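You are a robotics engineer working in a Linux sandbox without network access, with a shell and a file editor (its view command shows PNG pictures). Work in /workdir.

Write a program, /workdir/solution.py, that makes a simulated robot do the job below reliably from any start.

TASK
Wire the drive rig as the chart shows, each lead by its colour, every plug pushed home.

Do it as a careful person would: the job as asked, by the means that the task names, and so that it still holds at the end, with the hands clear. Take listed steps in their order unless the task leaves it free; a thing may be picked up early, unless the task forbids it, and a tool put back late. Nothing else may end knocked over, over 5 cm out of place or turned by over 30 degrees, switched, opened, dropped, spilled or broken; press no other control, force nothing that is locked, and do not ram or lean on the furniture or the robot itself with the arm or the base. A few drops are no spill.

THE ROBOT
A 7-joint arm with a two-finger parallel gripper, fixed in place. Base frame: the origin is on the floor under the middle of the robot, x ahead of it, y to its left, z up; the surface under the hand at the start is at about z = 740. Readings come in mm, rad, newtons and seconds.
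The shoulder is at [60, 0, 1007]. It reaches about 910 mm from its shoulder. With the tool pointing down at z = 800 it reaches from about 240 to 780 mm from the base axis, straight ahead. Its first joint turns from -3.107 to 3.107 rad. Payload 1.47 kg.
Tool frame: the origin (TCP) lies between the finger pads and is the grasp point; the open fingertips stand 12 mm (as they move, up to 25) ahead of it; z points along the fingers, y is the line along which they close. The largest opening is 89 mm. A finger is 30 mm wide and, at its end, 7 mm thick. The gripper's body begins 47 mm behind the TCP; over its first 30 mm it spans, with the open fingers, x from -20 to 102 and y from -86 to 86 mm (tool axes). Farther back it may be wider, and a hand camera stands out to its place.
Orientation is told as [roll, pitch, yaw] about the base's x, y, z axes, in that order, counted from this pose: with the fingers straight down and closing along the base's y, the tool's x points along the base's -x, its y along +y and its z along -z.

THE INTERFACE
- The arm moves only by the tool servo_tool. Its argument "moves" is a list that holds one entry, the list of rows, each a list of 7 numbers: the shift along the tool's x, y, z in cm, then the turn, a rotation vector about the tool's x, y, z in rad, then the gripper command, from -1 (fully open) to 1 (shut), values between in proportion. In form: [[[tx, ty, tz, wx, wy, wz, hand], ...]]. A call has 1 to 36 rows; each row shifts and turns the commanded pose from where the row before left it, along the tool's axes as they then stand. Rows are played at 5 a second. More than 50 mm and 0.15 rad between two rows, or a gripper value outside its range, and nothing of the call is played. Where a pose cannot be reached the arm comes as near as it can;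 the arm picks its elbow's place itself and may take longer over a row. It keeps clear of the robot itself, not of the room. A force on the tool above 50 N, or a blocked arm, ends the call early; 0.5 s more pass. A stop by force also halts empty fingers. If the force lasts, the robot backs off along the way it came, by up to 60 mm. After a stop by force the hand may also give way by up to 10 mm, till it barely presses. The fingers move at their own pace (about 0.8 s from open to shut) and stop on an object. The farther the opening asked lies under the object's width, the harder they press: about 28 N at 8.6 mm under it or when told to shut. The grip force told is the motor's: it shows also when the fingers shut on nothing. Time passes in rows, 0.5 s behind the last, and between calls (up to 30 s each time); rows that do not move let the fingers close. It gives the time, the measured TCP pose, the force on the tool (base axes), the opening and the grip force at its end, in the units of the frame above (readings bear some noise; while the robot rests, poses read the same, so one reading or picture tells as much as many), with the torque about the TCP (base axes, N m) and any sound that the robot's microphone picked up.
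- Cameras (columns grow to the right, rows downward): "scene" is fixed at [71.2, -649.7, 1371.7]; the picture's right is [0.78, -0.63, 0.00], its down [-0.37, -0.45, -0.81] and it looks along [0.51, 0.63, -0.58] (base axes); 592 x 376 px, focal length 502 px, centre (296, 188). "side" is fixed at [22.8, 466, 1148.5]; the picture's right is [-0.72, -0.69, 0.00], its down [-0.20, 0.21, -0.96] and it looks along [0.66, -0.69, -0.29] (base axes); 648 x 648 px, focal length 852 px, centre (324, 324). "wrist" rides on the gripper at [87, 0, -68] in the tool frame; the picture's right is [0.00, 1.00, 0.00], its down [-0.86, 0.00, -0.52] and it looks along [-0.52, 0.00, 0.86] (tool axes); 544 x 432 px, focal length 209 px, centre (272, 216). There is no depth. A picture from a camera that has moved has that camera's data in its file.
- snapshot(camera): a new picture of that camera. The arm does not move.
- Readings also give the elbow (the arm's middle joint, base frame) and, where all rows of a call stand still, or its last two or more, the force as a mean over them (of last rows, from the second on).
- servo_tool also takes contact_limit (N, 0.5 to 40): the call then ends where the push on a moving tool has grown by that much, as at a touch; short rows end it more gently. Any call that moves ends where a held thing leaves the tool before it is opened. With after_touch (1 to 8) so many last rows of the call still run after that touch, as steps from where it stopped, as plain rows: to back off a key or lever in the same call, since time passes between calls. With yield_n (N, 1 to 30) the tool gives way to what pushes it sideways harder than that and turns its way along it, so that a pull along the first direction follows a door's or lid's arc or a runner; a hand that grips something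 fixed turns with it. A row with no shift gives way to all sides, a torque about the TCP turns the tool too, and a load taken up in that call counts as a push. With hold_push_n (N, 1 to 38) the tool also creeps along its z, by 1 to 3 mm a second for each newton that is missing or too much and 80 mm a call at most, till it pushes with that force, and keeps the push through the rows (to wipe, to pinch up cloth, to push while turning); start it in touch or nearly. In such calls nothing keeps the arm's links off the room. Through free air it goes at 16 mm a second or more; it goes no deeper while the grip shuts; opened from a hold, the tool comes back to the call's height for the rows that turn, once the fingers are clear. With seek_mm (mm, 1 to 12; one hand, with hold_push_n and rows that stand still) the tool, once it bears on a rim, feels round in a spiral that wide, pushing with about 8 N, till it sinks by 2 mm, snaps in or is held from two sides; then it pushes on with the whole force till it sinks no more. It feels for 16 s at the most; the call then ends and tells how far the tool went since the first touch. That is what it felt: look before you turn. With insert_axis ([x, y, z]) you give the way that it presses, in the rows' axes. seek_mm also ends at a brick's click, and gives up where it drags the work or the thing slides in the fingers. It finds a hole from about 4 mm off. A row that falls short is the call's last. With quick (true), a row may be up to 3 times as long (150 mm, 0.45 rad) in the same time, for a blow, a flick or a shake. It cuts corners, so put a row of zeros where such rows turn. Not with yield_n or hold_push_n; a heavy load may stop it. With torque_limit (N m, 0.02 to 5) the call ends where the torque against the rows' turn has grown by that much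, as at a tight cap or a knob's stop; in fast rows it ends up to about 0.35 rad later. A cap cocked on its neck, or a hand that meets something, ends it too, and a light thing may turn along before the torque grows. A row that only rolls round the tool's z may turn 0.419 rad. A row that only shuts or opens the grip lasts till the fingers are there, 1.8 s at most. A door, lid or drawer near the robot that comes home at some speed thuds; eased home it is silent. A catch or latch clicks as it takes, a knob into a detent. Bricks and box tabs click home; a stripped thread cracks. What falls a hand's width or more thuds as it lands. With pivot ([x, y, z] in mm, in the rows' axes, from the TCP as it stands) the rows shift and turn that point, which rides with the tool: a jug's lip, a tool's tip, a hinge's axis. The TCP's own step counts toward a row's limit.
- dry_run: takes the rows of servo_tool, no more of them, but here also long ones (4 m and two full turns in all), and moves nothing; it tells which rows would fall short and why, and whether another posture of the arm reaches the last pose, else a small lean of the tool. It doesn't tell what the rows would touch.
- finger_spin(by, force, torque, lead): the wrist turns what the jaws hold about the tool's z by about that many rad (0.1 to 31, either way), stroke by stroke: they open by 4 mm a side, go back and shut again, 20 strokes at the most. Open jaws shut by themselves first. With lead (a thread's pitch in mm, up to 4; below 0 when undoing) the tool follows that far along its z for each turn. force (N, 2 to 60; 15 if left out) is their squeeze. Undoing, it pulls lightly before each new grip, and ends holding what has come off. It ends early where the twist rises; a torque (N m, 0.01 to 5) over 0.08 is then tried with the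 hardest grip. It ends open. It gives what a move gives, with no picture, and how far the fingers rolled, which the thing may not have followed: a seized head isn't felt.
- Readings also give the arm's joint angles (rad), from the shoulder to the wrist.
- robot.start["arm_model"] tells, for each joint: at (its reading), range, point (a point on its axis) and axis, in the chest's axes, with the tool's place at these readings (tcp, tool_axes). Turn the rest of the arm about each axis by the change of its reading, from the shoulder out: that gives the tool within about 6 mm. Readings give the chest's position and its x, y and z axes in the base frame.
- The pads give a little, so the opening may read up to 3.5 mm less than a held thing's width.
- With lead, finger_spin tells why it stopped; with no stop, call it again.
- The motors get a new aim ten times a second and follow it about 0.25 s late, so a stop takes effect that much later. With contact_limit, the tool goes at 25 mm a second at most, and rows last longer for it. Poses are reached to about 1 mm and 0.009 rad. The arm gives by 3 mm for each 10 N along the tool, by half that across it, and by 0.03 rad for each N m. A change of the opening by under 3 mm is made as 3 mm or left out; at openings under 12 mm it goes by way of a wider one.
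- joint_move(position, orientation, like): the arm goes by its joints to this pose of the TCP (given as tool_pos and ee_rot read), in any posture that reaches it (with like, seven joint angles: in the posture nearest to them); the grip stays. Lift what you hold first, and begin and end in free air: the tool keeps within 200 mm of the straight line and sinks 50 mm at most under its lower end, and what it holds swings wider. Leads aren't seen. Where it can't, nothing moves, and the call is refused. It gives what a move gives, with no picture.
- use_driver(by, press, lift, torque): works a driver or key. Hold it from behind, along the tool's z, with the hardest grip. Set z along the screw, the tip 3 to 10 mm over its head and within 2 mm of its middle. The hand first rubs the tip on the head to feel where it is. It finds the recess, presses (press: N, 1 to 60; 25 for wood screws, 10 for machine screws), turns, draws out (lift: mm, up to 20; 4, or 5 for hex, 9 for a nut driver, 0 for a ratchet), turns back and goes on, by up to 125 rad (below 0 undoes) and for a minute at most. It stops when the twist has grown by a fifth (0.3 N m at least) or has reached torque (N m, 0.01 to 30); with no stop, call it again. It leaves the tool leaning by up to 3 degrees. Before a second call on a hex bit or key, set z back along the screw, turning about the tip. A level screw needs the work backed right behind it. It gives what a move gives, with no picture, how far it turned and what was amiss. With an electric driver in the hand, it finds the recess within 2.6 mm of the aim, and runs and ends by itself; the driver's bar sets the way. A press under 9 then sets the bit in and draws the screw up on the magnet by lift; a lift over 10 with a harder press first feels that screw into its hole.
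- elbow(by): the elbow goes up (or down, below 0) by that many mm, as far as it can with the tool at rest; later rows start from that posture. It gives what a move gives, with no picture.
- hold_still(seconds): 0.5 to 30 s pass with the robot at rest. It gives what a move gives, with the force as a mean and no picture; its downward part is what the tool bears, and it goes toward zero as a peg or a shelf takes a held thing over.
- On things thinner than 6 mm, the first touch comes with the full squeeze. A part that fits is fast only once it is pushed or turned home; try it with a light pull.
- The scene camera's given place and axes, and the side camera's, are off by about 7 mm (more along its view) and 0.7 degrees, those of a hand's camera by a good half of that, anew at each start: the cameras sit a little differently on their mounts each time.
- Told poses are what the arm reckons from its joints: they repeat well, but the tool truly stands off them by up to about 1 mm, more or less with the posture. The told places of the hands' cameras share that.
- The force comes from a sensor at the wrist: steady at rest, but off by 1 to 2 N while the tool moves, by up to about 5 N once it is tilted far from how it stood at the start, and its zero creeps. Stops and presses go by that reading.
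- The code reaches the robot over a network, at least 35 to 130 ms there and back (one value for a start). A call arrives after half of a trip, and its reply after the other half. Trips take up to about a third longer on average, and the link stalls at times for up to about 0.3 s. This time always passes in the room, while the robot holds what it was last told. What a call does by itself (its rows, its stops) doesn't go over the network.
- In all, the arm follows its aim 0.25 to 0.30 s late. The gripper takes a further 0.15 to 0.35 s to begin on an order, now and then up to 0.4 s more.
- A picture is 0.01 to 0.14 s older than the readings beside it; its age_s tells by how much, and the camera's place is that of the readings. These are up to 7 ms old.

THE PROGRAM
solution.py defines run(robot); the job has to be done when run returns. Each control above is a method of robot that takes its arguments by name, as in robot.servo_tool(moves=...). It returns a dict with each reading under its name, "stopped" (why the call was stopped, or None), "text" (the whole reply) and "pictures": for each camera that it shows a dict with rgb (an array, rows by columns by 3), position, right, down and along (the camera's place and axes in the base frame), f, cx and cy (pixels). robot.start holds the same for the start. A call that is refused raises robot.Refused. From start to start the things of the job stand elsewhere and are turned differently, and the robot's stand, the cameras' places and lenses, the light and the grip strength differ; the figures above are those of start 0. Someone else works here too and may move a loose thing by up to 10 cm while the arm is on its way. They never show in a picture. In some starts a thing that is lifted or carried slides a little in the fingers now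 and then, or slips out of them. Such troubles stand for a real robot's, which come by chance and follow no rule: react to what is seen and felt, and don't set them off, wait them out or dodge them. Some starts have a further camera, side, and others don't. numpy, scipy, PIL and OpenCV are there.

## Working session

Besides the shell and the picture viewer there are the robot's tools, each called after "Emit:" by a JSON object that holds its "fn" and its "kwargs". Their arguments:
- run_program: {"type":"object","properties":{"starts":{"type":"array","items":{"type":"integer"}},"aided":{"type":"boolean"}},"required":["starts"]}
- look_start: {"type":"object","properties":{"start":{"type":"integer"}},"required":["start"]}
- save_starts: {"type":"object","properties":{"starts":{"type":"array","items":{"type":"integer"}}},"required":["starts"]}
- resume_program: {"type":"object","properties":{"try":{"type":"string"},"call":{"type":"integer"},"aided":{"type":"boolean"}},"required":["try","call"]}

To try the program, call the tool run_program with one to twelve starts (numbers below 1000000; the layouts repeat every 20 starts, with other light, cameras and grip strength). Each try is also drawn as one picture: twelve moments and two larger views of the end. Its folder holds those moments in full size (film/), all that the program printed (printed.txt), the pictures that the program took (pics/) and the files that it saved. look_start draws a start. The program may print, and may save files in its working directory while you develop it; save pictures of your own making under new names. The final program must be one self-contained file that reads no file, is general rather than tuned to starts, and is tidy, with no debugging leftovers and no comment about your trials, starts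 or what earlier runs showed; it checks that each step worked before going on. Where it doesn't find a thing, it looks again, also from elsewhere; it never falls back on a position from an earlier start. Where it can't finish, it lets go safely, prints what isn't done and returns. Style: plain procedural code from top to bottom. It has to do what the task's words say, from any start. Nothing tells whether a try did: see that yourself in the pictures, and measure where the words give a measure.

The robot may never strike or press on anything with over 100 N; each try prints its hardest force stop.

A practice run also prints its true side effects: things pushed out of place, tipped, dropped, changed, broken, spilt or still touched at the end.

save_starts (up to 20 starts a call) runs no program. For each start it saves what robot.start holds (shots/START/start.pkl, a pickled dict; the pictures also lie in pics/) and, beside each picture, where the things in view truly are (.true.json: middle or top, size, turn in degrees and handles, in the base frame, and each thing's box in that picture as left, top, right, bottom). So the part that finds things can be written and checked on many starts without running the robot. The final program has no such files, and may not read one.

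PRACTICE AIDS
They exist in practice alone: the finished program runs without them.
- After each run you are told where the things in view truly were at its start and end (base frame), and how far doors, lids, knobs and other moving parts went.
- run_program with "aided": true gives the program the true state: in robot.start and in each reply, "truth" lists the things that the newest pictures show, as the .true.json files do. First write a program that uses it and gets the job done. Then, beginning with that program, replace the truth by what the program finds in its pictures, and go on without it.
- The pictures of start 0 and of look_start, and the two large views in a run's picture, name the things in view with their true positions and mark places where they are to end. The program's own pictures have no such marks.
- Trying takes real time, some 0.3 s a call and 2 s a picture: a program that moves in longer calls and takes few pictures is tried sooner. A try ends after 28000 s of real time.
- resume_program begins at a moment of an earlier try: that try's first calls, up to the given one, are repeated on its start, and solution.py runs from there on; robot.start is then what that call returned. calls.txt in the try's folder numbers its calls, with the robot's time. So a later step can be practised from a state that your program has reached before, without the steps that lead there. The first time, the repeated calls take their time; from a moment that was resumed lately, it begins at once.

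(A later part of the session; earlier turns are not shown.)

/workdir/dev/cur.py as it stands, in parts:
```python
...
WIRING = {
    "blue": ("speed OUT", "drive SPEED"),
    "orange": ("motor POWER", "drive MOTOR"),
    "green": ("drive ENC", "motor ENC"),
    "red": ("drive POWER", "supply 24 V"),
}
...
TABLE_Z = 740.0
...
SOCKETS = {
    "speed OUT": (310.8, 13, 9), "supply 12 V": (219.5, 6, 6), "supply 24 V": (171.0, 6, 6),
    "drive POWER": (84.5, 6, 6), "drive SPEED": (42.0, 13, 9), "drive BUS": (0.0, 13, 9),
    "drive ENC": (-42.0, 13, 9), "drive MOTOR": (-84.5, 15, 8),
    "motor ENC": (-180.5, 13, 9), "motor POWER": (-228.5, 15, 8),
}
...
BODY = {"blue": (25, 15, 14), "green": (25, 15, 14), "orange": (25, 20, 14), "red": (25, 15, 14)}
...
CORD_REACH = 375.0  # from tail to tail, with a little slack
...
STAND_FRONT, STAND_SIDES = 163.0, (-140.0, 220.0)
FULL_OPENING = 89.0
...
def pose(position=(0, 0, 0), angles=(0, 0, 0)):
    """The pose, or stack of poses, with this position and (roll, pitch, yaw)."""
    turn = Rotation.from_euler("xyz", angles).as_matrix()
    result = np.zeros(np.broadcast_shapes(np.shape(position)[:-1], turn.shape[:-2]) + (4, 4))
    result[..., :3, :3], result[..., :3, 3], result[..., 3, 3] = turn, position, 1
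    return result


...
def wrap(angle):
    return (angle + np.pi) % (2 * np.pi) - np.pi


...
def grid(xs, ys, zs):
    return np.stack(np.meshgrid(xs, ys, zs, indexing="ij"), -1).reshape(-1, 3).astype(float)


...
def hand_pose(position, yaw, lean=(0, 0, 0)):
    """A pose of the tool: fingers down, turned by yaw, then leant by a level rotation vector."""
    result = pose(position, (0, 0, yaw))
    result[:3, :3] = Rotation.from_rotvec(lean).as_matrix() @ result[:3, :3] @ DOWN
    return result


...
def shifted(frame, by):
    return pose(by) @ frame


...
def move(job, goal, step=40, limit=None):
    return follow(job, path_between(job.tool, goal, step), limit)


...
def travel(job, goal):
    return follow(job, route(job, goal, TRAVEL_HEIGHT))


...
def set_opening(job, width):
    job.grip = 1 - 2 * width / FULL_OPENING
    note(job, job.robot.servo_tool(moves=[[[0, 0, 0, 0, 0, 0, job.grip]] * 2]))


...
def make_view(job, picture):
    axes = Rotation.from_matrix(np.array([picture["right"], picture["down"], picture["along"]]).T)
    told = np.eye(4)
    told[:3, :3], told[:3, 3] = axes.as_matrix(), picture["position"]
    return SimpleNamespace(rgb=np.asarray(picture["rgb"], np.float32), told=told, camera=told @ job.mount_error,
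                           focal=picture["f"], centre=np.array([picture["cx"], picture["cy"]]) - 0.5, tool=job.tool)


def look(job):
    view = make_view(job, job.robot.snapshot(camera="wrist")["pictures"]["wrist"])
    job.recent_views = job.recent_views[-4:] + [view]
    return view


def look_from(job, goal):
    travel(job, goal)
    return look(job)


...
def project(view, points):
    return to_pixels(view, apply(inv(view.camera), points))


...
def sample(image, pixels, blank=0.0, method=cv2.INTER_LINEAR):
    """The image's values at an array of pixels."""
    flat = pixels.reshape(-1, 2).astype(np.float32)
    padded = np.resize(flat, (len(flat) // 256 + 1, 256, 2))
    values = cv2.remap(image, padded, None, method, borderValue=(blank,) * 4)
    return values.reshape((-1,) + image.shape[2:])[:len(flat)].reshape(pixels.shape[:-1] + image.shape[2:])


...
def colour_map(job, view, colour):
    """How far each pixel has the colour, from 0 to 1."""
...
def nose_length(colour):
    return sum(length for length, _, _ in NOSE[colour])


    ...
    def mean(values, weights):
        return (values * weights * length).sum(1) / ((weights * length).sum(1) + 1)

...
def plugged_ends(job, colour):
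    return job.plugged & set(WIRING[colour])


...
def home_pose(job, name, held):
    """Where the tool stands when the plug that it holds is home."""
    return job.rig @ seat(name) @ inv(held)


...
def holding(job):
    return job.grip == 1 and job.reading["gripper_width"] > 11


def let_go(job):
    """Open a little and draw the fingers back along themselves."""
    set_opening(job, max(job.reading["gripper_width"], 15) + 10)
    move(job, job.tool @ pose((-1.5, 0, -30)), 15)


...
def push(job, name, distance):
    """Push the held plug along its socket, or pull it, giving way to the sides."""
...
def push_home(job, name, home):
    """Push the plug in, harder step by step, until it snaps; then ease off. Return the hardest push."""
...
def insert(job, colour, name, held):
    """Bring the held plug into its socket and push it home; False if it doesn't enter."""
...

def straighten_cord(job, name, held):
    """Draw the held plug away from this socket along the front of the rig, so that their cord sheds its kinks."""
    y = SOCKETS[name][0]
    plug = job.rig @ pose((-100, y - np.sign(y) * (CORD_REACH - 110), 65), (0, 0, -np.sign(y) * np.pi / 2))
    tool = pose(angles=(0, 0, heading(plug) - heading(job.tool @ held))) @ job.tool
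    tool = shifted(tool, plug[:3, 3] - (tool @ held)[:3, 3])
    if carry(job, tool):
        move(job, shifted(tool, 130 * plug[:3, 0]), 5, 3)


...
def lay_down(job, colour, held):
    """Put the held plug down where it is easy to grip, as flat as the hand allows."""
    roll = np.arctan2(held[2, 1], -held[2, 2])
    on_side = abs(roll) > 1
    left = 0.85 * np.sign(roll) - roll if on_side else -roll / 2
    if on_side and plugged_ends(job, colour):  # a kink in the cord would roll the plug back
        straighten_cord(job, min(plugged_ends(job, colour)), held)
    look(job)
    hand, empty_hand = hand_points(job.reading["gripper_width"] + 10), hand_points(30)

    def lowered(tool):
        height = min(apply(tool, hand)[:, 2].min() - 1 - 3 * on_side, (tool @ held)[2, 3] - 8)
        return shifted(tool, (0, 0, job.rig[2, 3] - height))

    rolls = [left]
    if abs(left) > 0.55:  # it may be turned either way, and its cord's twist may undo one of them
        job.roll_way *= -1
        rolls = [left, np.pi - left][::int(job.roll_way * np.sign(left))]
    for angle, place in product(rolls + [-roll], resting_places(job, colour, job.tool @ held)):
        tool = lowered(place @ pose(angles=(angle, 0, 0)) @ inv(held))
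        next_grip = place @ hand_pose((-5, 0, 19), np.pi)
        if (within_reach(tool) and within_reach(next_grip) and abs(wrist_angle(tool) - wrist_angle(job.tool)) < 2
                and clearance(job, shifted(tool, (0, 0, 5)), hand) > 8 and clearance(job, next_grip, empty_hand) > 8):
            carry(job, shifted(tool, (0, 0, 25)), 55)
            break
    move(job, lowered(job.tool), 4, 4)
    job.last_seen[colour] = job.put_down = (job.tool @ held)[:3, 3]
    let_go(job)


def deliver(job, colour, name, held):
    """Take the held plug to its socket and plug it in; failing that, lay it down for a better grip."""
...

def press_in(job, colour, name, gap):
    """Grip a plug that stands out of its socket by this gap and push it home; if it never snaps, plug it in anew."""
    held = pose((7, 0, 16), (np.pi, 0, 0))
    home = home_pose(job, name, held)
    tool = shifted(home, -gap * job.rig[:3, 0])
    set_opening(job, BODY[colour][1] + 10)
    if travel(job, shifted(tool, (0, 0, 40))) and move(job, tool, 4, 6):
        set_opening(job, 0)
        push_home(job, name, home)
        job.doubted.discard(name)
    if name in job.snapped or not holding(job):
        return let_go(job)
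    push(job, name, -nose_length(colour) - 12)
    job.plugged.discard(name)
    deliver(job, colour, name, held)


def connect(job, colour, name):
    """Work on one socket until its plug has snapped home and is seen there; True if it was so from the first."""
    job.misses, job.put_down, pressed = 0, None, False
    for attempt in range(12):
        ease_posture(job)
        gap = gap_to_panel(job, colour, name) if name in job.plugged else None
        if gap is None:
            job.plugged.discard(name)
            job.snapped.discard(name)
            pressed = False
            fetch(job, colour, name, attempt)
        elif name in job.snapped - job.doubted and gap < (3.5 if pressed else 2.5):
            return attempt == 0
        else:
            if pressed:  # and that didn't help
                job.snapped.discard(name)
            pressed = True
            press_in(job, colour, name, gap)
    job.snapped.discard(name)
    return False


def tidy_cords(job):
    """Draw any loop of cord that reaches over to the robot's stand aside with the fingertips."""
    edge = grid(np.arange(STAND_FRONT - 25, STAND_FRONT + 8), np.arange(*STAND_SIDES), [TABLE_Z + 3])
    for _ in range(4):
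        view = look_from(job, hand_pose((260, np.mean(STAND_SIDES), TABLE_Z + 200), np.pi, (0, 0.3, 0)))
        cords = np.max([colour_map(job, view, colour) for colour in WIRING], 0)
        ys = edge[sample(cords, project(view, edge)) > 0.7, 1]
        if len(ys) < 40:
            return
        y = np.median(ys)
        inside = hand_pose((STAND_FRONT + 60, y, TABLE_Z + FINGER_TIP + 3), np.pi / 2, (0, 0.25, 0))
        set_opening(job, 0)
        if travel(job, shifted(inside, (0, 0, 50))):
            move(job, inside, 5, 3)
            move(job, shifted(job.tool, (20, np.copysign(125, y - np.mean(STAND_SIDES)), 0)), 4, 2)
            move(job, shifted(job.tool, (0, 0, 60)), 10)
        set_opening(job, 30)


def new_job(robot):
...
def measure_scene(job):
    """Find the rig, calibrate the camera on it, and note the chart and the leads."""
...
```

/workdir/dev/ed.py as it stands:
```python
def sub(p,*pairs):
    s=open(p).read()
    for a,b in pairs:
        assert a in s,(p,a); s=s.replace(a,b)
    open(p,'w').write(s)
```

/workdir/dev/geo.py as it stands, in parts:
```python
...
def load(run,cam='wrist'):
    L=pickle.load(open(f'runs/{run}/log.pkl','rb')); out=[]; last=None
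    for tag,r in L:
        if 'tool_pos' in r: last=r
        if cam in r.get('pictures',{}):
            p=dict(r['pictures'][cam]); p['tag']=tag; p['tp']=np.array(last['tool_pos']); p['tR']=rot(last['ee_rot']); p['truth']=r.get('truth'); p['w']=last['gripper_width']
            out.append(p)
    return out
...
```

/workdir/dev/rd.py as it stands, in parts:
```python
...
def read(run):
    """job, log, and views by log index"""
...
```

View /workdir/runs/026_start122/film.png

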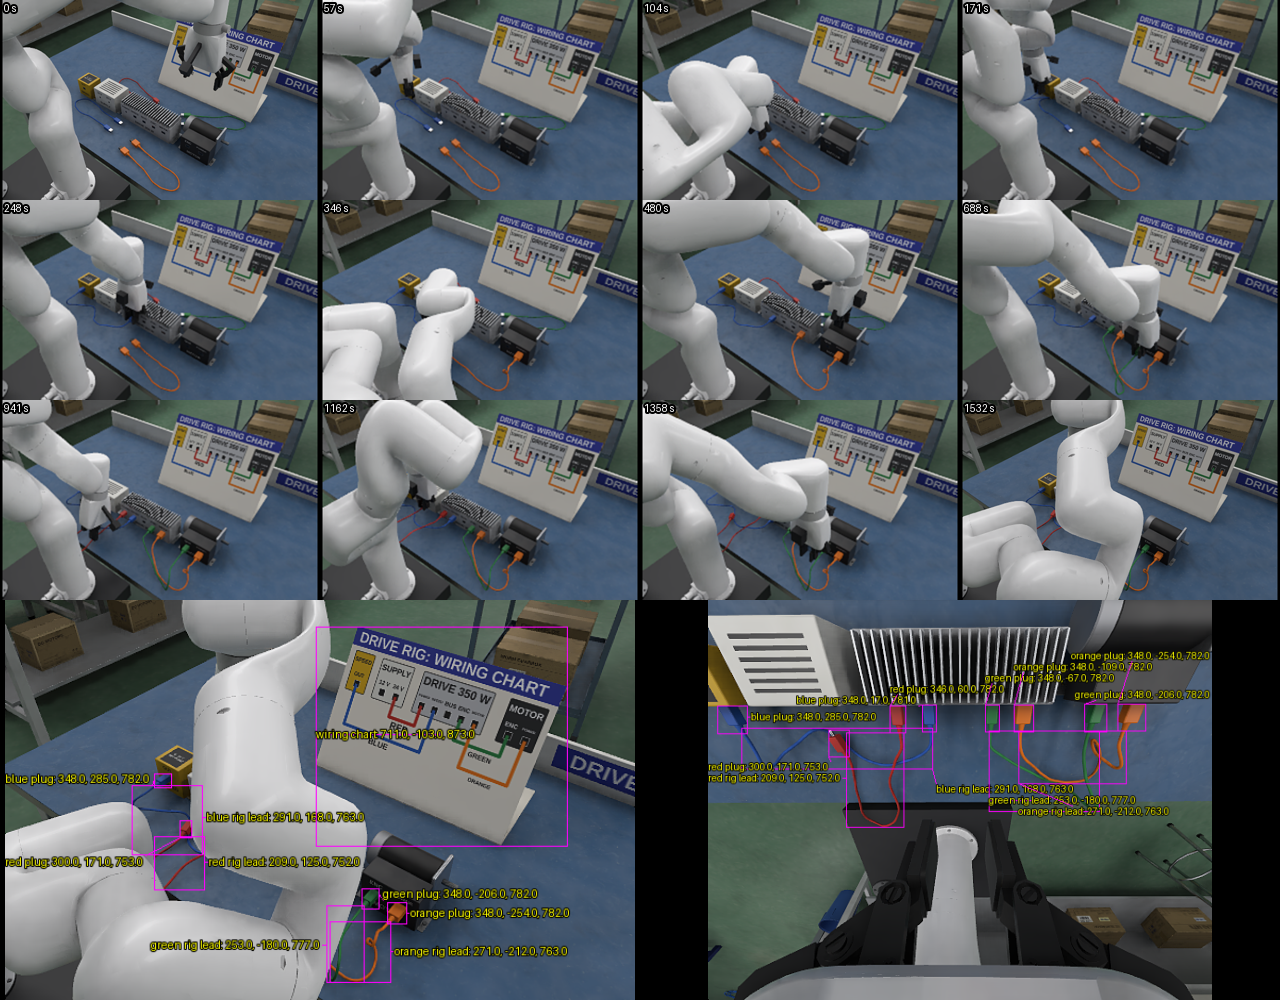

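```bash
cd /workdir && ls runs/026_start122/pics | grep wrist.png | wc -l; tail -130 runs/026_start122/calls.txt | tr '\n' ';' ; echo; ls runs/026_start122/pics | grep wrist.png | tail -50 | tr '\n' ' '; cat dev/mg.py; cat runs/026_start122/pics/$(ls runs/026_start122/pics | grep wrist.json | tail -1)
```

```text
136
554 1296.2 s servo_tool;555 1298.2 s servo_tool;556 1301.1 s servo_tool;557 1302.7 s servo_tool;558 1304.2 s servo_tool;559 1305.4 s servo_tool;560 1306.2 s servo_tool;561 1308.1 s servo_tool;562 1309.5 s servo_tool;563 1312.4 s servo_tool;564 1314.3 s joint_move;565 1317.2 s servo_tool;566 1317.2 s snapshot;567 1319.4 s servo_tool;568 1319.5 s snapshot;569 1320.7 s servo_tool;570 1322.7 s servo_tool;571 1325.5 s servo_tool;572 1327.2 s servo_tool;573 1328.6 s servo_tool;574 1329.6 s servo_tool;575 1330.5 s servo_tool;576 1332.3 s servo_tool;577 1333.8 s servo_tool;578 1335.8 s servo_tool;579 1335.9 s snapshot;580 1337.6 s servo_tool;581 1337.7 s snapshot;582 1339.0 s servo_tool;583 1341.1 s servo_tool;584 1344.1 s servo_tool;585 1345.8 s servo_tool;586 1347.2 s servo_tool;587 1348.4 s servo_tool;588 1349.3 s servo_tool;589 1351.1 s servo_tool;590 1352.6 s servo_tool;591 1354.6 s servo_tool;592 1354.7 s snapshot;593 1356.9 s servo_tool;594 1357.0 s snapshot;595 1358.2 s servo_tool;596 1360.2 s servo_tool;597 1363.2 s servo_tool;598 1364.9 s servo_tool;599 1366.3 s servo_tool;600 1367.5 s servo_tool;601 1368.4 s servo_tool;602 1370.2 s servo_tool;603 1371.7 s servo_tool;604 1373.7 s servo_tool;605 1373.8 s snapshot;606 1376.6 s servo_tool;607 1376.7 s snapshot;608 1377.8 s servo_tool;609 1379.9 s servo_tool;610 1382.9 s servo_tool;611 1384.6 s servo_tool;612 1386.0 s servo_tool;613 1387.0 s servo_tool;614 1388.3 s servo_tool;615 1389.1 s servo_tool;616 1390.0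 s servo_tool;617 1391.8 s servo_tool;618 1393.2 s servo_tool;619 1395.3 s servo_tool;620 1395.3 s snapshot;621 1397.3 s servo_tool;622 1397.4 s snapshot;623 1398.9 s servo_tool;624 1399.0 s snapshot;625 1401.3 s servo_tool;626 1401.4 s snapshot;627 1405.0 s servo_tool;628 1405.1 s snapshot;629 1408.0 s dry_run;630 1411.2 s servo_tool;631 1411.3 s snapshot;632 1414.9 s dry_run;633 1416.0 s servo_tool;634 1417.8 s servo_tool;635 1420.0 s servo_tool;636 1421.7 s servo_tool;637 1423.3 s servo_tool;638 1428.1 s servo_tool;639 1428.2 s snapshot;640 1431.0 s servo_tool;641 1432.2 s servo_tool;642 1434.7 s servo_tool;643 1447.3 s servo_tool;644 1449.1 s servo_tool;645 1450.1 s servo_tool;646 1451.0 s servo_tool;647 1453.0 s servo_tool;648 1454.5 s servo_tool;649 1456.5 s servo_tool;650 1456.6 s snapshot;651 1458.3 s servo_tool;652 1458.4 s snapshot;653 1459.9 s servo_tool;654 1463.7 s servo_tool;655 1466.6 s servo_tool;656 1470.2 s servo_tool;657 1472.2 s servo_tool;658 1473.8 s servo_tool;659 1477.5 s servo_tool;660 1477.5 s snapshot;661 1479.2 s servo_tool;662 1483.1 s servo_tool;663 1486.3 s servo_tool;664 1487.5 s servo_tool;665 1489.6 s servo_tool;666 1491.2 s servo_tool;667 1494.8 s servo_tool;668 1494.9 s snapshot;669 1496.4 s servo_tool;670 1500.2 s servo_tool;671 1503.3 s servo_tool;672 1507.5 s servo_tool;673 1509.5 s servo_tool;674 1511.1 s servo_tool;675 1514.8 s servo_tool;676 1514.8 s snapshot;677 1516.4 s servo_tool;678 1520.2 s servo_tool;679 1523.2 s servo_tool;680 1524.5 s servo_tool;681 1526.5 s servo_tool;682 1528.2 s servo_tool;683 1532.2 s servo_tool;
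431_wrist.png 433_wrist.png 444_wrist.png 446_wrist.png 457_wrist.png 459_wrist.png 471_wrist.png 473_wrist.png 485_wrist.png 487_wrist.png 503_wrist.png 505_wrist.png 507_wrist.png 509_wrist.png 511_wrist.png 513_wrist.png 515_wrist.png 517_wrist.png 520_wrist.png 528_wrist.png 541_wrist.png 543_wrist.png 551_wrist.png 559_wrist.png 568_wrist.png 576_wrist.png 588_wrist.png 590_wrist.png 603_wrist.png 605_wrist.png 618_wrist.png 620_wrist.png 631_wrist.png 633_wrist.png 644_wrist.png 646_wrist.png 658_wrist.png 660_wrist.png 673_wrist.png 675_wrist.png 677_wrist.png 679_wrist.png 681_wrist.png 684_wrist.png 692_wrist.png 704_wrist.png 706_wrist.png 714_wrist.png 722_wrist.png 731_wrist.png import sys,cv2,numpy as np,os
def mont(files,out,cols=3,scale=1.0,crop=None,label=True):
    ims=[]
    for f in files:
        im=cv2.imread(f) if isinstance(f,str) else f
        if crop: im=im[crop[1]:crop[3],crop[0]:crop[2]]
        im=cv2.resize(im,None,fx=scale,fy=scale,interpolation=cv2.INTER_CUBIC if scale>1 else cv2.INTER_AREA)
        if label and isinstance(f,str): cv2.putText(im,os.path.basename(f)[:-4],(4,16),0,0.5,(0,255,255),1)
        ims.append(im)
    H=max(i.shape[0] for i in ims);W=max(i.shape[1] for i in ims)
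    ims=[cv2.copyMakeBorder(i,0,H-i.shape[0],0,W-i.shape[1],0) for i in ims]
    while len(ims)%cols: ims.append(ims[0]*0)
    cv2.imwrite(out,np.vstack([np.hstack(ims[i:i+cols]) for i in range(0,len(ims),cols)]))
if __name__=='__main__':
    import argparse
    p=argparse.ArgumentParser(); p.add_argument('files',nargs='+'); p.add_argument('-o',default='v/m.png'); p.add_argument('-c',type=int,default=3); p.add_argument('-s',type=float,default=1); p.add_argument('--crop',type=int,nargs=4)
    a=p.parse_args(); mont(a.files,a.o,a.c,a.s,a.crop)
{"position": [362.3, 39.5, 979.5], "right": [-0.0006, -1.0, -0.0026], "down": [-0.6658, -0.0015, 0.7461], "along": [-0.7461, 0.0022, -0.6658], "f": 209.2, "cx": 272.0, "cy": 216.0, "age_s": 0.09}
```

```bash
cd /workdir && python3 - <<'E'
import glob,json
fs=sorted(glob.glob('runs/026_start122/pics/*_wrist.json'),key=lambda f:int(f.split('/')[-1].split('_')[0]))
calls=[l.split() for l in open('runs/026_start122/calls.txt')]
snaps=[c for c in calls if c[-1]=='snapshot']
print(len(fs),len(snaps))
for f,c in list(zip(fs[1:],snaps))[62:]:
    j=json.load(open(f)); print(f.split('/')[-1][:3],c[0],c[1],[round(x) for x in j['position']],j['along'][0].__round__(2),end=' | ')
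E
P=runs/026_start122/pics; python3 dev/mg.py $P/684_wrist.png $P/692_wrist.png $P/704_wrist.png $P/706_wrist.png $P/714_wrist.png $P/722_wrist.png $P/731_wrist.png $P/675_wrist.png $P/543_wrist.png -c 3 -s 0.85
```

```text
136 135
297 257 713.2 [415, -4, 953] -0.0 | 299 259 715.3 [507, 90, 916] 0.01 | 303 262 728.8 [564, -8, 868] -0.56 | 310 269 744.8 [564, -6, 845] -0.56 | 316 275 758.1 [488, 102, 1035] -0.19 | 319 277 763.3 [509, 48, 915] -0.0 | 321 279 765.6 [509, -83, 914] -0.0 | 324 282 771.5 [482, -91, 882] 0.16 | 333 291 800.1 [389, 57, 903] -0.44 | 342 299 820.3 [338, 58, 938] -0.52 | 344 301 822.6 [489, 105, 1034] -0.2 | 346 303 827.5 [495, 78, 914] 0.01 | 348 305 829.8 [541, -33, 916] 0.0 | 351 308 839.0 [554, -72, 866] -0.41 | 361 317 868.3 [387, 145, 902] -0.44 | 369 325 890.3 [337, 145, 938] -0.52 | 371 327 892.1 [363, 38, 980] -0.75 | 380 335 912.0 [363, 38, 979] -0.74 | 388 343 932.4 [364, 40, 979] -0.75 | 397 351 949.4 [364, 40, 979] -0.75 | 405 359 966.9 [336, 286, 939] -0.52 | 416 370 984.0 [336, 284, 938] -0.51 | 418 372 986.9 [338, 17, 939] -0.52 | 431 384 1004.1 [336, 16, 938] -0.52 | 433 386 1007.0 [339, -255, 940] -0.51 | 444 397 1024.2 [337, -254, 938] -0.52 | 446 399 1026.5 [338, -111, 939] -0.51 | 457 410 1043.1 [338, -111, 938] -0.52 | 459 412 1045.0 [337, -68, 939] -0.52 | 471 423 1062.0 [337, -67, 938] -0.52 | 473 425 1064.3 [337, -208, 939] -0.51 | 485 437 1081.7 [337, -207, 939] -0.52 | 487 439 1084.5 [338, 58, 938] -0.52 | 503 454 1105.5 [337, 58, 939] -0.51 | 505 456 1107.5 [337, 145, 938] -0.52 | 507 458 1109.7 [488, 103, 1034] -0.19 | 509 460 1114.5 [243, 146, 915] -0.01 | 511 462 1117.3 [112, 144, 914] 0.0 | 513 464 1121.8 [270, 74, 1038] 0.42 | 515 466 1127.7 [341, 125, 915] -0.51 | 517 468 1131.0 [248, 217, 916] -0.19 | 520 471 1138.2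 [357, 234, 877] -0.41 | 528 479 1155.5 [394, 137, 899] -0.51 | 541 491 1178.1 [337, 145, 938] -0.52 | 543 493 1179.9 [363, 39, 979] -0.75 | 551 501 1199.6 [362, 40, 980] -0.75 | 559 509 1219.6 [363, 39, 979] -0.75 | 568 517 1236.2 [363, 40, 979] -0.75 | 576 525 1254.2 [338, 285, 938] -0.52 | 588 537 1271.5 [337, 284, 938] -0.52 | 590 539 1274.3 [337, 15, 939] -0.52 | 603 551 1291.8 [338, 17, 938] -0.52 | 605 553 1294.6 [338, -255, 939] -0.51 | 618 566 1317.2 [336, -255, 938] -0.52 | 620 568 1319.5 [339, -111, 939] -0.52 | 631 579 1335.9 [337, -110, 938] -0.52 | 633 581 1337.7 [338, -68, 938] -0.52 | 644 592 1354.7 [337, -69, 938] -0.52 | 646 594 1357.0 [338, -207, 939] -0.52 | 658 605 1373.8 [339, -206, 938] -0.52 | 660 607 1376.7 [337, 58, 938] -0.52 | 673 620 1395.3 [337, 58, 939] -0.52 | 675 622 1397.4 [337, 144, 938] -0.52 | 677 624 1399.0 [343, 104, 1008] -0.52 | 679 626 1401.4 [337, 124, 914] -0.51 | 681 628 1405.1 [246, 216, 915] -0.19 | 684 631 1411.3 [349, 230, 879] -0.38 | 692 639 1428.2 [387, 136, 904] -0.44 | 704 650 1456.6 [337, 144, 938] -0.52 | 706 652 1458.4 [363, 38, 980] -0.75 | 714 660 1477.5 [363, 40, 978] -0.75 | 722 668 1494.9 [363, 40, 979] -0.75 | 731 676 1514.8 [362, 40, 980] -0.75 | 
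```

View /workdir/v/m.png

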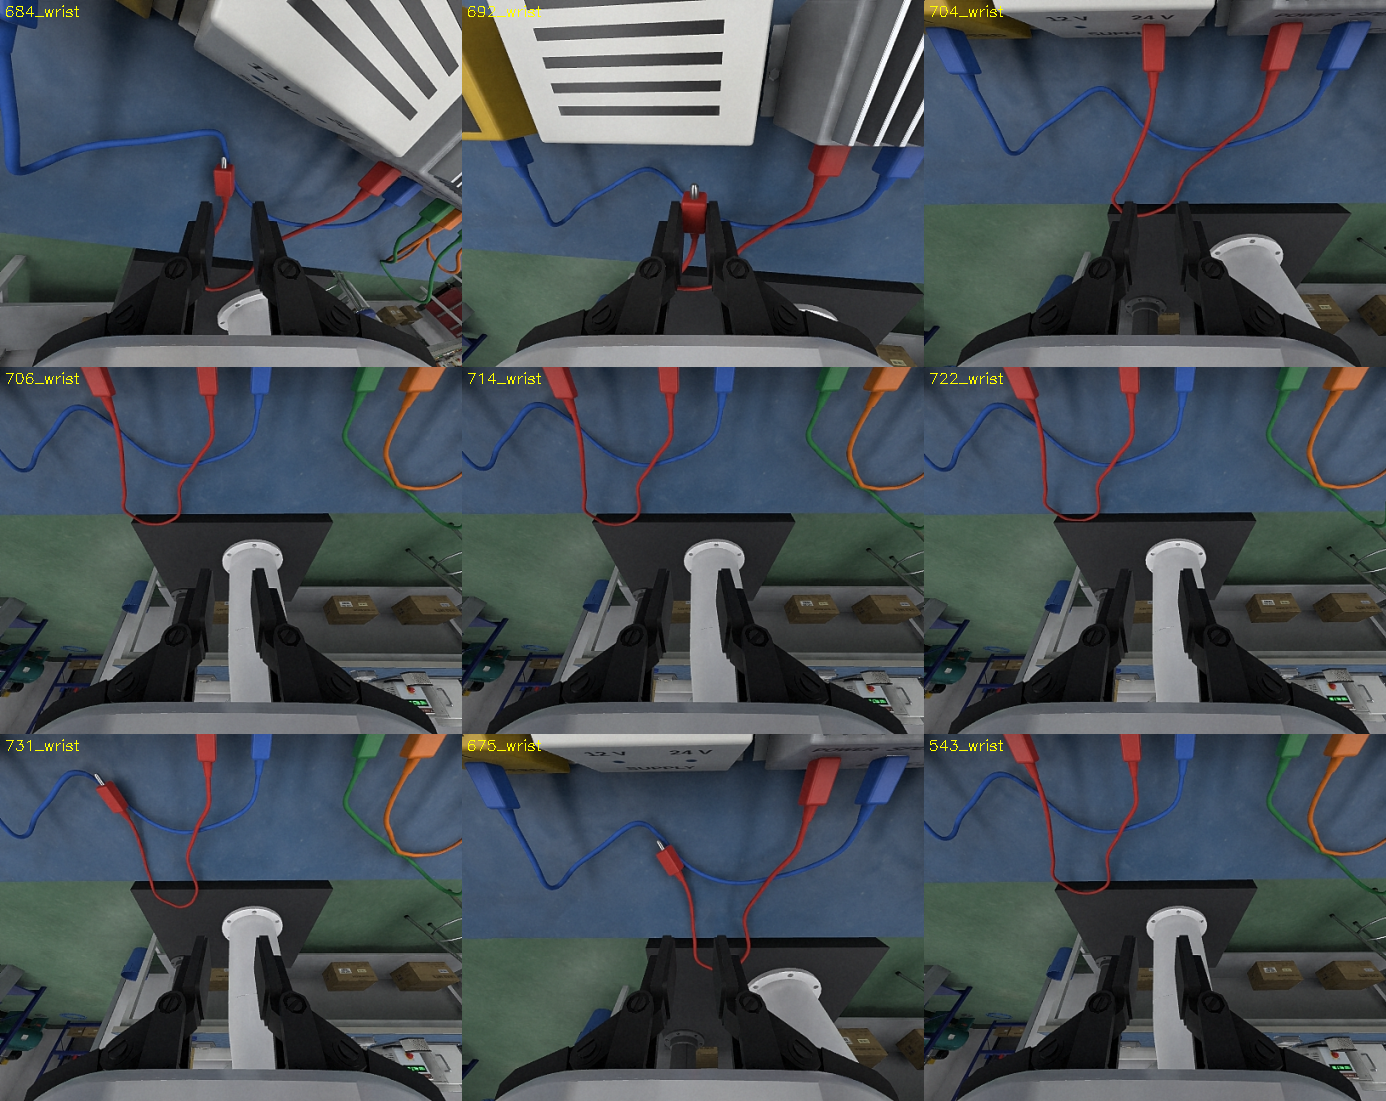

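```bash
cd /workdir && cat dev/rs.py; echo ------; cat dev/xp.py; echo -----; cat dev/wrap.py; echo ----; cat dev/ed.py; ls runs | grep -E "start42|^02[2-4]" | tr '\n' ' '; for r in runs/023*; do echo $r; head -c 600 $r/printed.txt; tail -3 $r/calls.txt; done; tail -30 runs/022_start42/calls.txt | tr '\n' ';'
```

```text
# usage: python3 dev/rs.py RUN:logidx:colour:socket ... -> solution.py that resumes with connect() at those moments
import sys,pickle,numpy as np,subprocess
subprocess.run('cat src/[a-g]_*.py > dev/cur.py',shell=True)
S=[]
for s in sys.argv[1:]:
    run,k,col,name=s.split(':'); k=int(k)
    L,j=pickle.load(open(f'runs/{run}/log.pkl','rb'))
    st={q:j[q].tolist() for q in('rig','mount_error','colour_cast','chart','chart_box') if j.get(q) is not None}
    seen=L[k][2][0][:3,3].tolist()
    while L[k][0]!='#ease_posture': k-=1
    while L[k][0]!='servo_tool': k-=1
    call=sum(l[0][0]!='#' for l in L[1:k+1])
    pl={l[1]['args'][2] for l in L[:k] if l[0]=='#insert' and l[2]}
    S.append((L[k][2]['tool_pos'],st,sorted(pl),col,name,seen,L[k][1]['moves'][0][-1][6])); print(run,'call',call,pl)
pre=f'''

STATES={S!r}
def run(robot):
    _,st,pl,col,name,seen,grip=min(STATES,key=lambda s:norm(np.array(s[0])-robot.start['tool_pos']))
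    job=new_job(robot); job.grip=grip
    for k,v in st.items(): setattr(job,k,np.array(v))
    v=look(job); job.lens=SimpleNamespace(mount=inv(v.tool)@v.camera,focal=v.focal,centre=v.centre)
    job.plugged,job.snapped=set(pl),set(pl); job.last_seen[col]=np.array(seen)
    global _CAP; _CAP=robot.start['clock']+420
    connect(job,col,name); print(name in job.snapped, job.doubted)
'''
open('solution.py','w').write(open('dev/cur.py').read()+pre+open('dev/wrap.py').read())
------
# usage: python3 dev/xp.py RUN experiment.py [nolog] -> solution.py with the job state of RUN
import sys,pickle,numpy as np,subprocess
subprocess.run('cat src/[a-g]_*.py > dev/cur.py',shell=True)
L,j=pickle.load(open(f'runs/{sys.argv[1]}/log.pkl','rb'))
st={k:j[k].tolist() for k in('rig','mount_error','colour_cast','chart','chart_box') if j.get(k) is not None}
pre=f"\n\nSTATE={st!r}\ndef restore(robot,grip=1.0):\n    job=new_job(robot); job.grip=grip\n    for k,v in STATE.items(): setattr(job,k,np.array(v))\n    return job\n"
open('solution.py','w').write(open('dev/cur.py').read()+pre+open(sys.argv[2]).read()+open('dev/wrap.py').read())
-----


# ================================================================ development logging
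import pickle as _pickle, traceback as _tb, time as _time
_LOG = []; _CAP = 1800
class _Proxy:
    def __init__(s, r):
        s._r = r; s.start = r.start; s.Refused = r.Refused; _LOG.append(('start', {}, _strip(r.start)))
    def __getattr__(s, n):
        f = getattr(s._r, n)
        def g(**k):
            if _LOG and _CLOCK() > _CAP: raise RuntimeError('time cap')
            r = f(**k); _LOG.append((n, k, _strip(r))); return r
        return g
def _CLOCK():
    return next(l[2]['clock'] for l in _LOG[::-1] if l[0][0] != '#' and 'clock' in l[2])
def _strip(r):
    r = dict(r)
    r['pictures'] = {c: {k: v for k, v in p.items() if k != 'rgb'} for c, p in r.get('pictures', {}).items()}
    return r
def _trace(name):
    f = globals()[name]
    def g(*a, **k):
        n0 = len(_LOG); r = f(*a, **k)
        keep = lambda x: [v if isinstance(v, (str, int, float, tuple, bool, np.bool_, type(None))) or (isinstance(v, np.ndarray) and v.size < 100) else ([getattr(q, 'n', None) for q in v] if isinstance(v, list) else getattr(v, 'n', None)) for v in x]
        if name == 'plan_grasps':
            _LOG.append(('#' + name, dict(args=keep(a), n0=n0), r[:1])); return r
        if name == 'find_plug':
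            _LOG.append(('#' + name, dict(args=keep(a), n0=n0), (r[0], None))); return r
        if name == 'make_view': r.n = len(_LOG) - 1; return r
        _LOG.append(('#' + name, dict(args=keep(a), n0=n0), keep([r])[0])); return r
    globals()[name] = g
for _n in ['make_view', 'spot_rig', 'fit_sockets', 'calibrate', 'find_chart', 'fit_plug', 'fit_loose_plug', 'fit_held_plug', 'plan_grasps', 'reachable', 'press_in', 'pick_up', 'insert', 'push_home', 'lay_down', 'gap_to_panel', 'deliver', 'slide_clear', 'follow_cord', 'ease_posture', 'connect', 'find_plug', 'carry']:
    if _n in globals(): _trace(_n)
_JOB = []
_new_job = new_job
def new_job(robot):
    j = _new_job(robot); _JOB.append(j); return j
_run = run
def run(robot):
    try:
        _run(_Proxy(robot))
    except Exception:
        print(_tb.format_exc()[-300:])
    finally:
        j = {k: v for k, v in vars(_JOB[0]).items() if k not in ('robot', 'reading', 'lens', 'recent_views')} if _JOB else {}
        _pickle.dump((_LOG, j), open('log.pkl', 'wb'))
        print('cpu', round(_time.process_time()), 'calls', sum(l[0][0] != '#' for l in _LOG), 'pics', sum(l[0] == 'snapshot' for l in _LOG))
----
def sub(p,*pairs):
    s=open(p).read()
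    for a,b in pairs:
        assert a in s,(p,a); s=s.replace(a,b)
    open(p,'w').write(s)
022_start31 022_start32 022_start33 022_start34 022_start35 022_start37 022_start38 022_start39 022_start42 022_start45 022_start49 022_start59 023_start42 024_start40 024_start41 024_start43 024_start44 024_start46 024_start47 024_start48 024_start53 024_start56 024_start62 024_start69 024_start79 runs/023_start42
set()
cpu 3 calls 20 pics 3
609 1566.3 s servo_tool
610 1566.4 s snapshot
611 1567.8 s servo_tool
564 1468.2 s servo_tool;565 1469.8 s servo_tool;566 1478.1 s servo_tool;567 1485.8 s servo_tool;568 1485.8 s snapshot;569 1488.7 s servo_tool;570 1489.8 s servo_tool;571 1492.1 s servo_tool;572 1499.8 s servo_tool;573 1501.2 s servo_tool;574 1502.6 s servo_tool;575 1504.3 s servo_tool;576 1504.4 s snapshot;577 1505.5 s servo_tool;578 1505.6 s snapshot;579 1507.8 s servo_tool;580 1507.8 s snapshot;581 1510.6 s servo_tool;582 1510.6 s snapshot;583 1513.3 s servo_tool;584 1513.4 s snapshot;585 1515.2 s servo_tool;586 1515.2 s snapshot;587 1517.3 s servo_tool;588 1517.4 s snapshot;589 1520.1 s servo_tool;590 1520.2 s snapshot;591 1521.9 s servo_tool;592 1522.0 s snapshot;593 1524.3 s servo_tool;
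```

```bash
cd /workdir && cp src/g_job.py dev/g_job_v1.py && python3 - <<'E'
import sys; sys.path.insert(0,'dev')
from ed import sub
s=open('src/g_job.py').read()
a=s.index('def press_in('); b=s.index('def connect(')
s=s[:a]+'''def take_hold(job, colour, name, gap):
    """Grip a plug that stands out of its socket by this gap. Return its pose in the tool's frame, or None."""
    held = pose((7, 0, 16), (np.pi, 0, 0))
    tool = shifted(home_pose(job, name, held), -gap * job.rig[:3, 0])
    set_opening(job, BODY[colour][1] + 10)
    if travel(job, shifted(tool, (0, 0, 40))) and move(job, tool, 4, 6):
        set_opening(job, 0)
    if not holding(job):
        let_go(job)
        return None
    return held


def unplug(job, colour, name):
    push(job, name, -nose_length(colour) - 12)
    job.plugged.discard(name)
    job.snapped.discard(name)


def press_in(job, colour, name, gap):
    """Push home a plug that stands out of its socket by this gap; if it never snaps, plug it in anew."""
    held = take_hold(job, colour, name, gap)
    if held is None:
        return
    push_home(job, name, home_pose(job, name, held))
    job.doubted.discard(name)
    if name in job.snapped or not holding(job):
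        return let_go(job)
    unplug(job, colour, name)
    deliver(job, colour, name, held)


'''+s[b:]
a=s.index('def tidy_cords('); b=s.index('def new_job(')
s=s[:a]+'''def cords_on_stand(job):
    """The colours of the cords that reach over to the robot's stand."""
    view = look_from(job, hand_pose((260, np.mean(STAND_SIDES), TABLE_Z + 200), np.pi, (0, 0.3, 0)))
    edge = project(view, grid(np.arange(STAND_FRONT - 25, STAND_FRONT + 8), np.arange(*STAND_SIDES), [TABLE_Z + 3]))
    return [colour for colour in WIRING if (sample(colour_map(job, view, colour), edge) > 0.7).sum() >= 40]


def fold_cord(job, colour, fixed, name):
    """Unplug a lead at one socket, draw it out sideways and plug it in again, so its slack lies along the rig."""
    held = take_hold(job, colour, name, 0)
    if held is not None:
        unplug(job, colour, name)
        straighten_cord(job, fixed, held, np.sign(SOCKETS[name][0] - SOCKETS[fixed][0]))
        deliver(job, colour, name, held)


'''+s[b:]
open('src/g_job.py','w').write(s)
sub('src/g_job.py',('''def straighten_cord(job, name, held):
    """Draw the held plug away from this socket along the front of the rig, so that their cord sheds its kinks."""
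    y = SOCKETS[name][0]
    plug = job.rig @ pose((-100, y - np.sign(y) * (CORD_REACH - 110), 65), (0, 0, -np.sign(y) * np.pi / 2))
''','''def straighten_cord(job, name, held, side):
    """Draw the held plug to one side of this socket, along the rig's front, so that their cord sheds its kinks."""
    plug = job.rig @ pose((-100, SOCKETS[name][0] + side * (CORD_REACH - 110), 65), (0, 0, side * np.pi / 2))
'''),('''        straighten_cord(job, min(plugged_ends(job, colour)), held)
''','''        name = min(plugged_ends(job, colour))
        straighten_cord(job, name, held, -np.sign(SOCKETS[name][0]))
'''))
E
cat > dev/x4.py <<'E'


def run(robot):
    global _CAP; _CAP=robot.start['clock']+600
    job=new_job(robot); job.grip=1-2*robot.start['gripper_width']/FULL_OPENING
    set_opening(job,30)
    print(measure_scene(job))
    job.plugged={n for v in WIRING.values() for n in v}; job.snapped=set(job.plugged)
    for k in range(3):
        cs=cords_on_stand(job); print(cs,job.reading['clock'])
        c=cs[0] if cs else c
        ends=WIRING[c][::(-1)**k]
        fold_cord(job,c,*ends); print(len(job.snapped),job.doubted)
    print(cords_on_stand(job))
E
cat src/[a-g]_*.py > dev/cur.py; cat dev/cur.py dev/x4.py dev/wrap.py > solution.py; python3 -c "import solution"; rm -rf __pycache__
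```

```text
(no output)
```

Emit:
{"fn": "resume_program", "kwargs": {"try": "026_start122", "call": 325, "aided": true}}

```text
start 122: the program ran to its end; ended at 981 s after 44 calls; force stops 0; side effects: rig red lead is still touched; picture: runs/027_start122/film.png
truly, at the start (base frame, mm): blue rig lead middle [315.0, 202.0, 743.0]; blue plug middle [282.0, 81.0, 747.0], turned 176.0 degrees; blue plug middle [330.0, 78.0, 747.0], turned 176.0 degrees; red rig lead middle [514.0, 158.0, 743.0]; red plug middle [460.0, 47.0, 747.0], turned 165.0 degrees; red plug middle [507.0, 35.0, 747.0], turned 165.0 degrees; green rig lead middle [557.0, -226.0, 743.0]; green plug middle [470.0, -136.0, 747.0], turned 33.0 degrees; green plug middle [510.0, -110.0, 747.0], turned 33.0 degrees; orange rig lead middle [247.0, -162.0, 743.0]; orange plug middle [242.0, -37.0, 747.0], turned -9.0 degrees; orange plug middle [290.0, -44.0, 747.0], turned -9.0 degrees; wiring chart middle [711.0, -103.0, 873.0], turned -88.0 degrees
truly, at the end (base frame, mm): blue rig lead middle [291.0, 167.0, 765.0]; blue plug middle [348.0, 17.0, 783.0], turned -90.0 degrees; blue plug middle [348.0, 285.0, 782.0], turned -89.0 degrees; red rig lead middle [238.0, 136.0, 761.0]; red plug middle [346.0, 59.0, 782.0], turned -89.0 degrees; red plug middle [346.0, 146.0, 782.0], turned -90.0 degrees; green rig lead middle [253.0, -178.0, 776.0]; green plug middle [349.0, -67.0, 782.0], turned -90.0 degrees; green plug middle [348.0, -206.0, 782.0], turned -90.0 degrees; orange rig lead middle [271.0, -211.0, 763.0]; orange plug middle [348.0, -109.0, 782.0], turned -90.0 degrees; orange plug middle [348.0, -254.0, 782.0], turned -90.0 degrees
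False
['red'] 953.4
8 set()
['red'] 962.7
8 set()
['red'] 971.7
8 set()
['red']
cpu 17 calls 45 pics 13
```

```bash
cd /workdir && cat > dev/st.py <<'E'
# usage: python3 dev/st.py RUN experiment.py -> solution.py with the job state worked out from the pictures of RUN
import sys,glob,json,subprocess
subprocess.run('cat src/[a-g]_*.py > dev/cur.py',shell=True)
sys.path.insert(0,'dev')
import cur; from cur import *
fs=sorted(glob.glob(f'runs/{sys.argv[1]}/pics/*_wrist.json'),key=lambda f:int(f.split('/')[-1].split('_')[0]))[1:]
it=iter(fs)
def lf(job,goal):
    f=next(it); p=json.load(open(f)); p['rgb']=cv2.imread(f[:-4]+'png')[...,::-1]; return make_view(job,p)
cur.look_from=lf
job=new_job(SimpleNamespace(start=dict(tool_pos=[0,0,0],ee_rot=[0,0,0])))
print(measure_scene(job),job.rig[:3,3])
st={k:getattr(job,k).tolist() for k in('rig','mount_error','colour_cast','chart','chart_box') if getattr(job,k,None) is not None}
pre=f"""

STATE={st!r}
def restore(robot,grip):
    job=new_job(robot); job.grip=grip
    for k,v in STATE.items(): setattr(job,k,np.array(v))
    v=look(job); job.lens=SimpleNamespace(mount=inv(v.tool)@v.camera,focal=v.focal,centre=v.centre)
    return job
"""
open('solution.py','w').write(open('dev/cur.py').read()+pre+open(sys.argv[2]).read()+open('dev/wrap.py').read())
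E
cat > dev/x4.py <<'E'


def run(robot):
    global _CAP; _CAP=robot.start['clock']+600
    job=restore(robot,1-2*25/FULL_OPENING)
    job.plugged={n for v in WIRING.values() for n in v}; job.snapped=set(job.plugged)
    for k in range(3):
        cs=cords_on_stand(job); print(cs,job.reading['clock'])
        c=cs[0] if cs else c
        ends=WIRING[c][::(-1)**k]
        fold_cord(job,c,*ends); print(len(job.snapped),job.doubted)
    print(cords_on_stand(job))
E
python3 dev/st.py 026_start122 dev/x4.py
```

```text
True [360.76919535 -25.47677572 740.40393745]
```

Emit:
{"fn": "resume_program", "kwargs": {"try": "026_start122", "call": 325, "aided": true}}

```text
start 122: the program ran to its end; ended at 1091 s after 64 calls; force stops 0; side effects: rig red lead is still touched; picture: runs/028_start122/film.png
truly, at the start (base frame, mm): blue rig lead middle [315.0, 202.0, 743.0]; blue plug middle [282.0, 81.0, 747.0], turned 176.0 degrees; blue plug middle [330.0, 78.0, 747.0], turned 176.0 degrees; red rig lead middle [514.0, 158.0, 743.0]; red plug middle [460.0, 47.0, 747.0], turned 165.0 degrees; red plug middle [507.0, 35.0, 747.0], turned 165.0 degrees; green rig lead middle [557.0, -226.0, 743.0]; green plug middle [470.0, -136.0, 747.0], turned 33.0 degrees; green plug middle [510.0, -110.0, 747.0], turned 33.0 degrees; orange rig lead middle [247.0, -162.0, 743.0]; orange plug middle [242.0, -37.0, 747.0], turned -9.0 degrees; orange plug middle [290.0, -44.0, 747.0], turned -9.0 degrees; wiring chart middle [711.0, -103.0, 873.0], turned -88.0 degrees
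truly, at the end (base frame, mm): blue rig lead middle [291.0, 167.0, 766.0]; blue plug middle [348.0, 17.0, 782.0], turned -91.0 degrees; blue plug middle [348.0, 285.0, 782.0], turned -89.0 degrees; red rig lead middle [238.0, 134.0, 761.0]; red plug middle [347.0, 59.0, 782.0], turned -91.0 degrees; red plug middle [346.0, 146.0, 783.0], turned -89.0 degrees; green rig lead middle [253.0, -180.0, 776.0]; green plug middle [349.0, -67.0, 782.0], turned -90.0 degrees; green plug middle [348.0, -206.0, 782.0], turned -90.0 degrees; orange rig lead middle [271.0, -211.0, 762.0]; orange plug middle [348.0, -109.0, 782.0], turned -90.0 degrees; orange plug middle [348.0, -254.0, 782.0], turned -90.0 degrees
['red'] 892.0
8 set()
['red'] 960.3
8 set()
['red'] 1027.0
8 set()
['red']
cpu 5 calls 65 pics 8
```

```bash
cd /workdir && ls runs/028_start122/pics | grep wrist.png; python3 dev/mg.py $(ls runs/028_start122/pics/*wrist.png | tail -7) runs/028_start122/film/0[3-7]*.png -c 4 -s 0.62; ls runs/028_start122/film
```

```text
371_wrist.png
372_wrist.png
374_wrist.png
384_wrist.png
397_wrist.png
408_wrist.png
419_wrist.png
430_wrist.png
438_wrist.png
00_890s.png
01_890s.png
02_940s.png
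03_940s.png
04_940s.png
05_1002s.png
06_1002s.png
07_1068s.png
08_1068s.png
09_1068s.png
10_1091s.png
11_1091s.png
```

View /workdir/v/m.png

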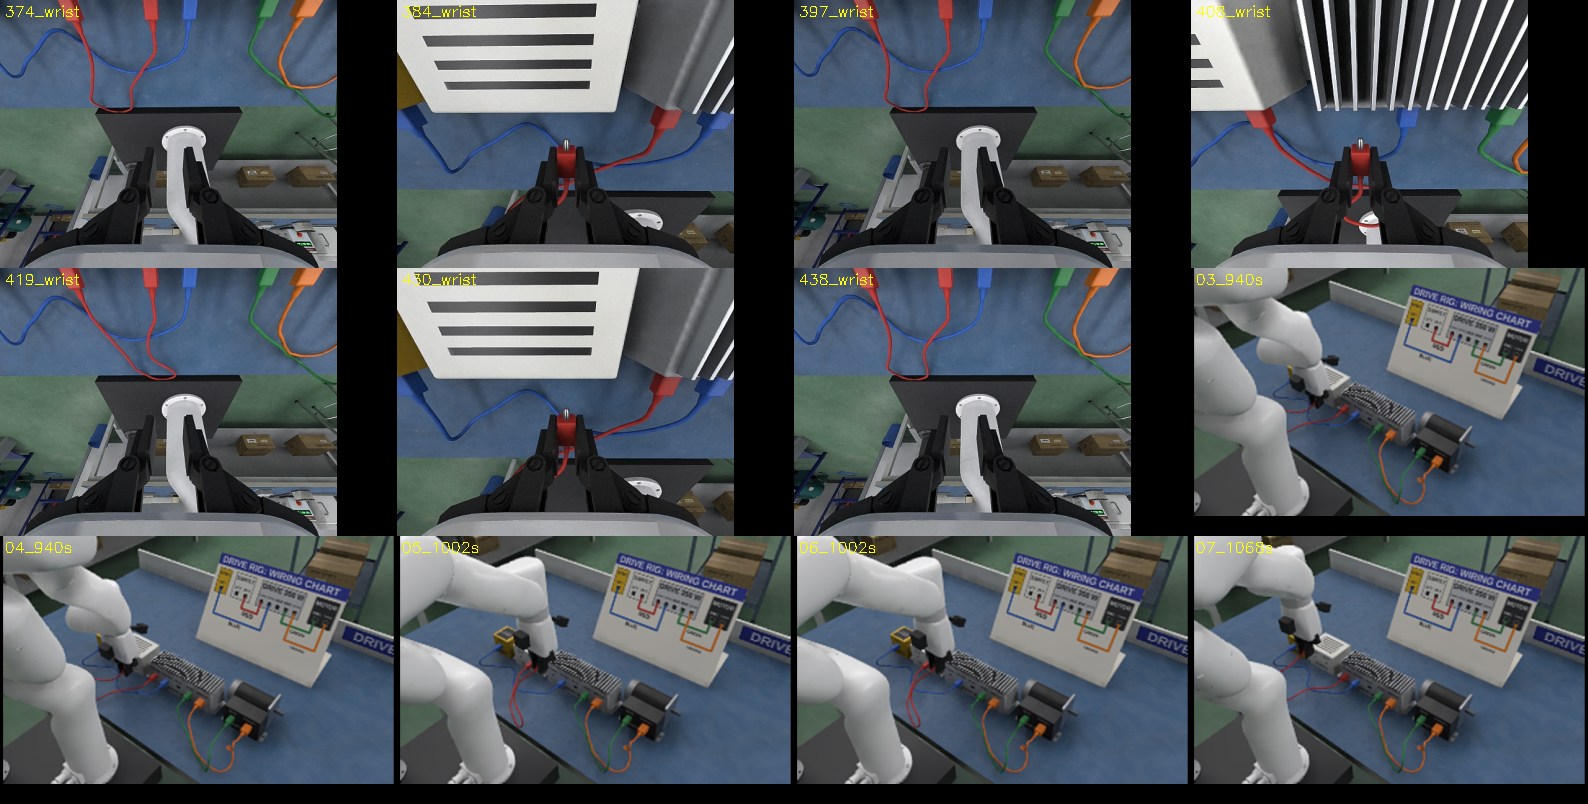

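```bash
cd /workdir && python3 - <<'E'
import pickle,sys
sys.path.insert(0,'dev')
L,j=pickle.load(open('runs/028_start122/log.pkl','rb'))
for i,(n,a,r) in enumerate(L):
    if n=='snapshot':
        t=r.get('truth') or []
        print(i,r['clock'],[{k:v for k,v in x.items() if k not in('box',)} for x in t if 'red' in str(x.get('name','')) and 'lead' in x['name']])
print(L[0][2]['arm_model'] if 'arm_model' in L[0][2] else L[0][2].keys())
E
python3 dev/mg.py runs/028_start122/pics/{374,397,419,438}_wrist.png --crop 120 110 330 230 -s 3.5 -c 2; python3 - <<'E'
import cv2
a=cv2.imread('/workdir/v/m.png'); cv2.imwrite('/workdir/v/m.png',(255*(a/255.)**0.6).astype('uint8'))
E
```

```text
Traceback (most recent call last):
  File "<stdin>", line 7, in <module>
KeyError: 'clock'
```

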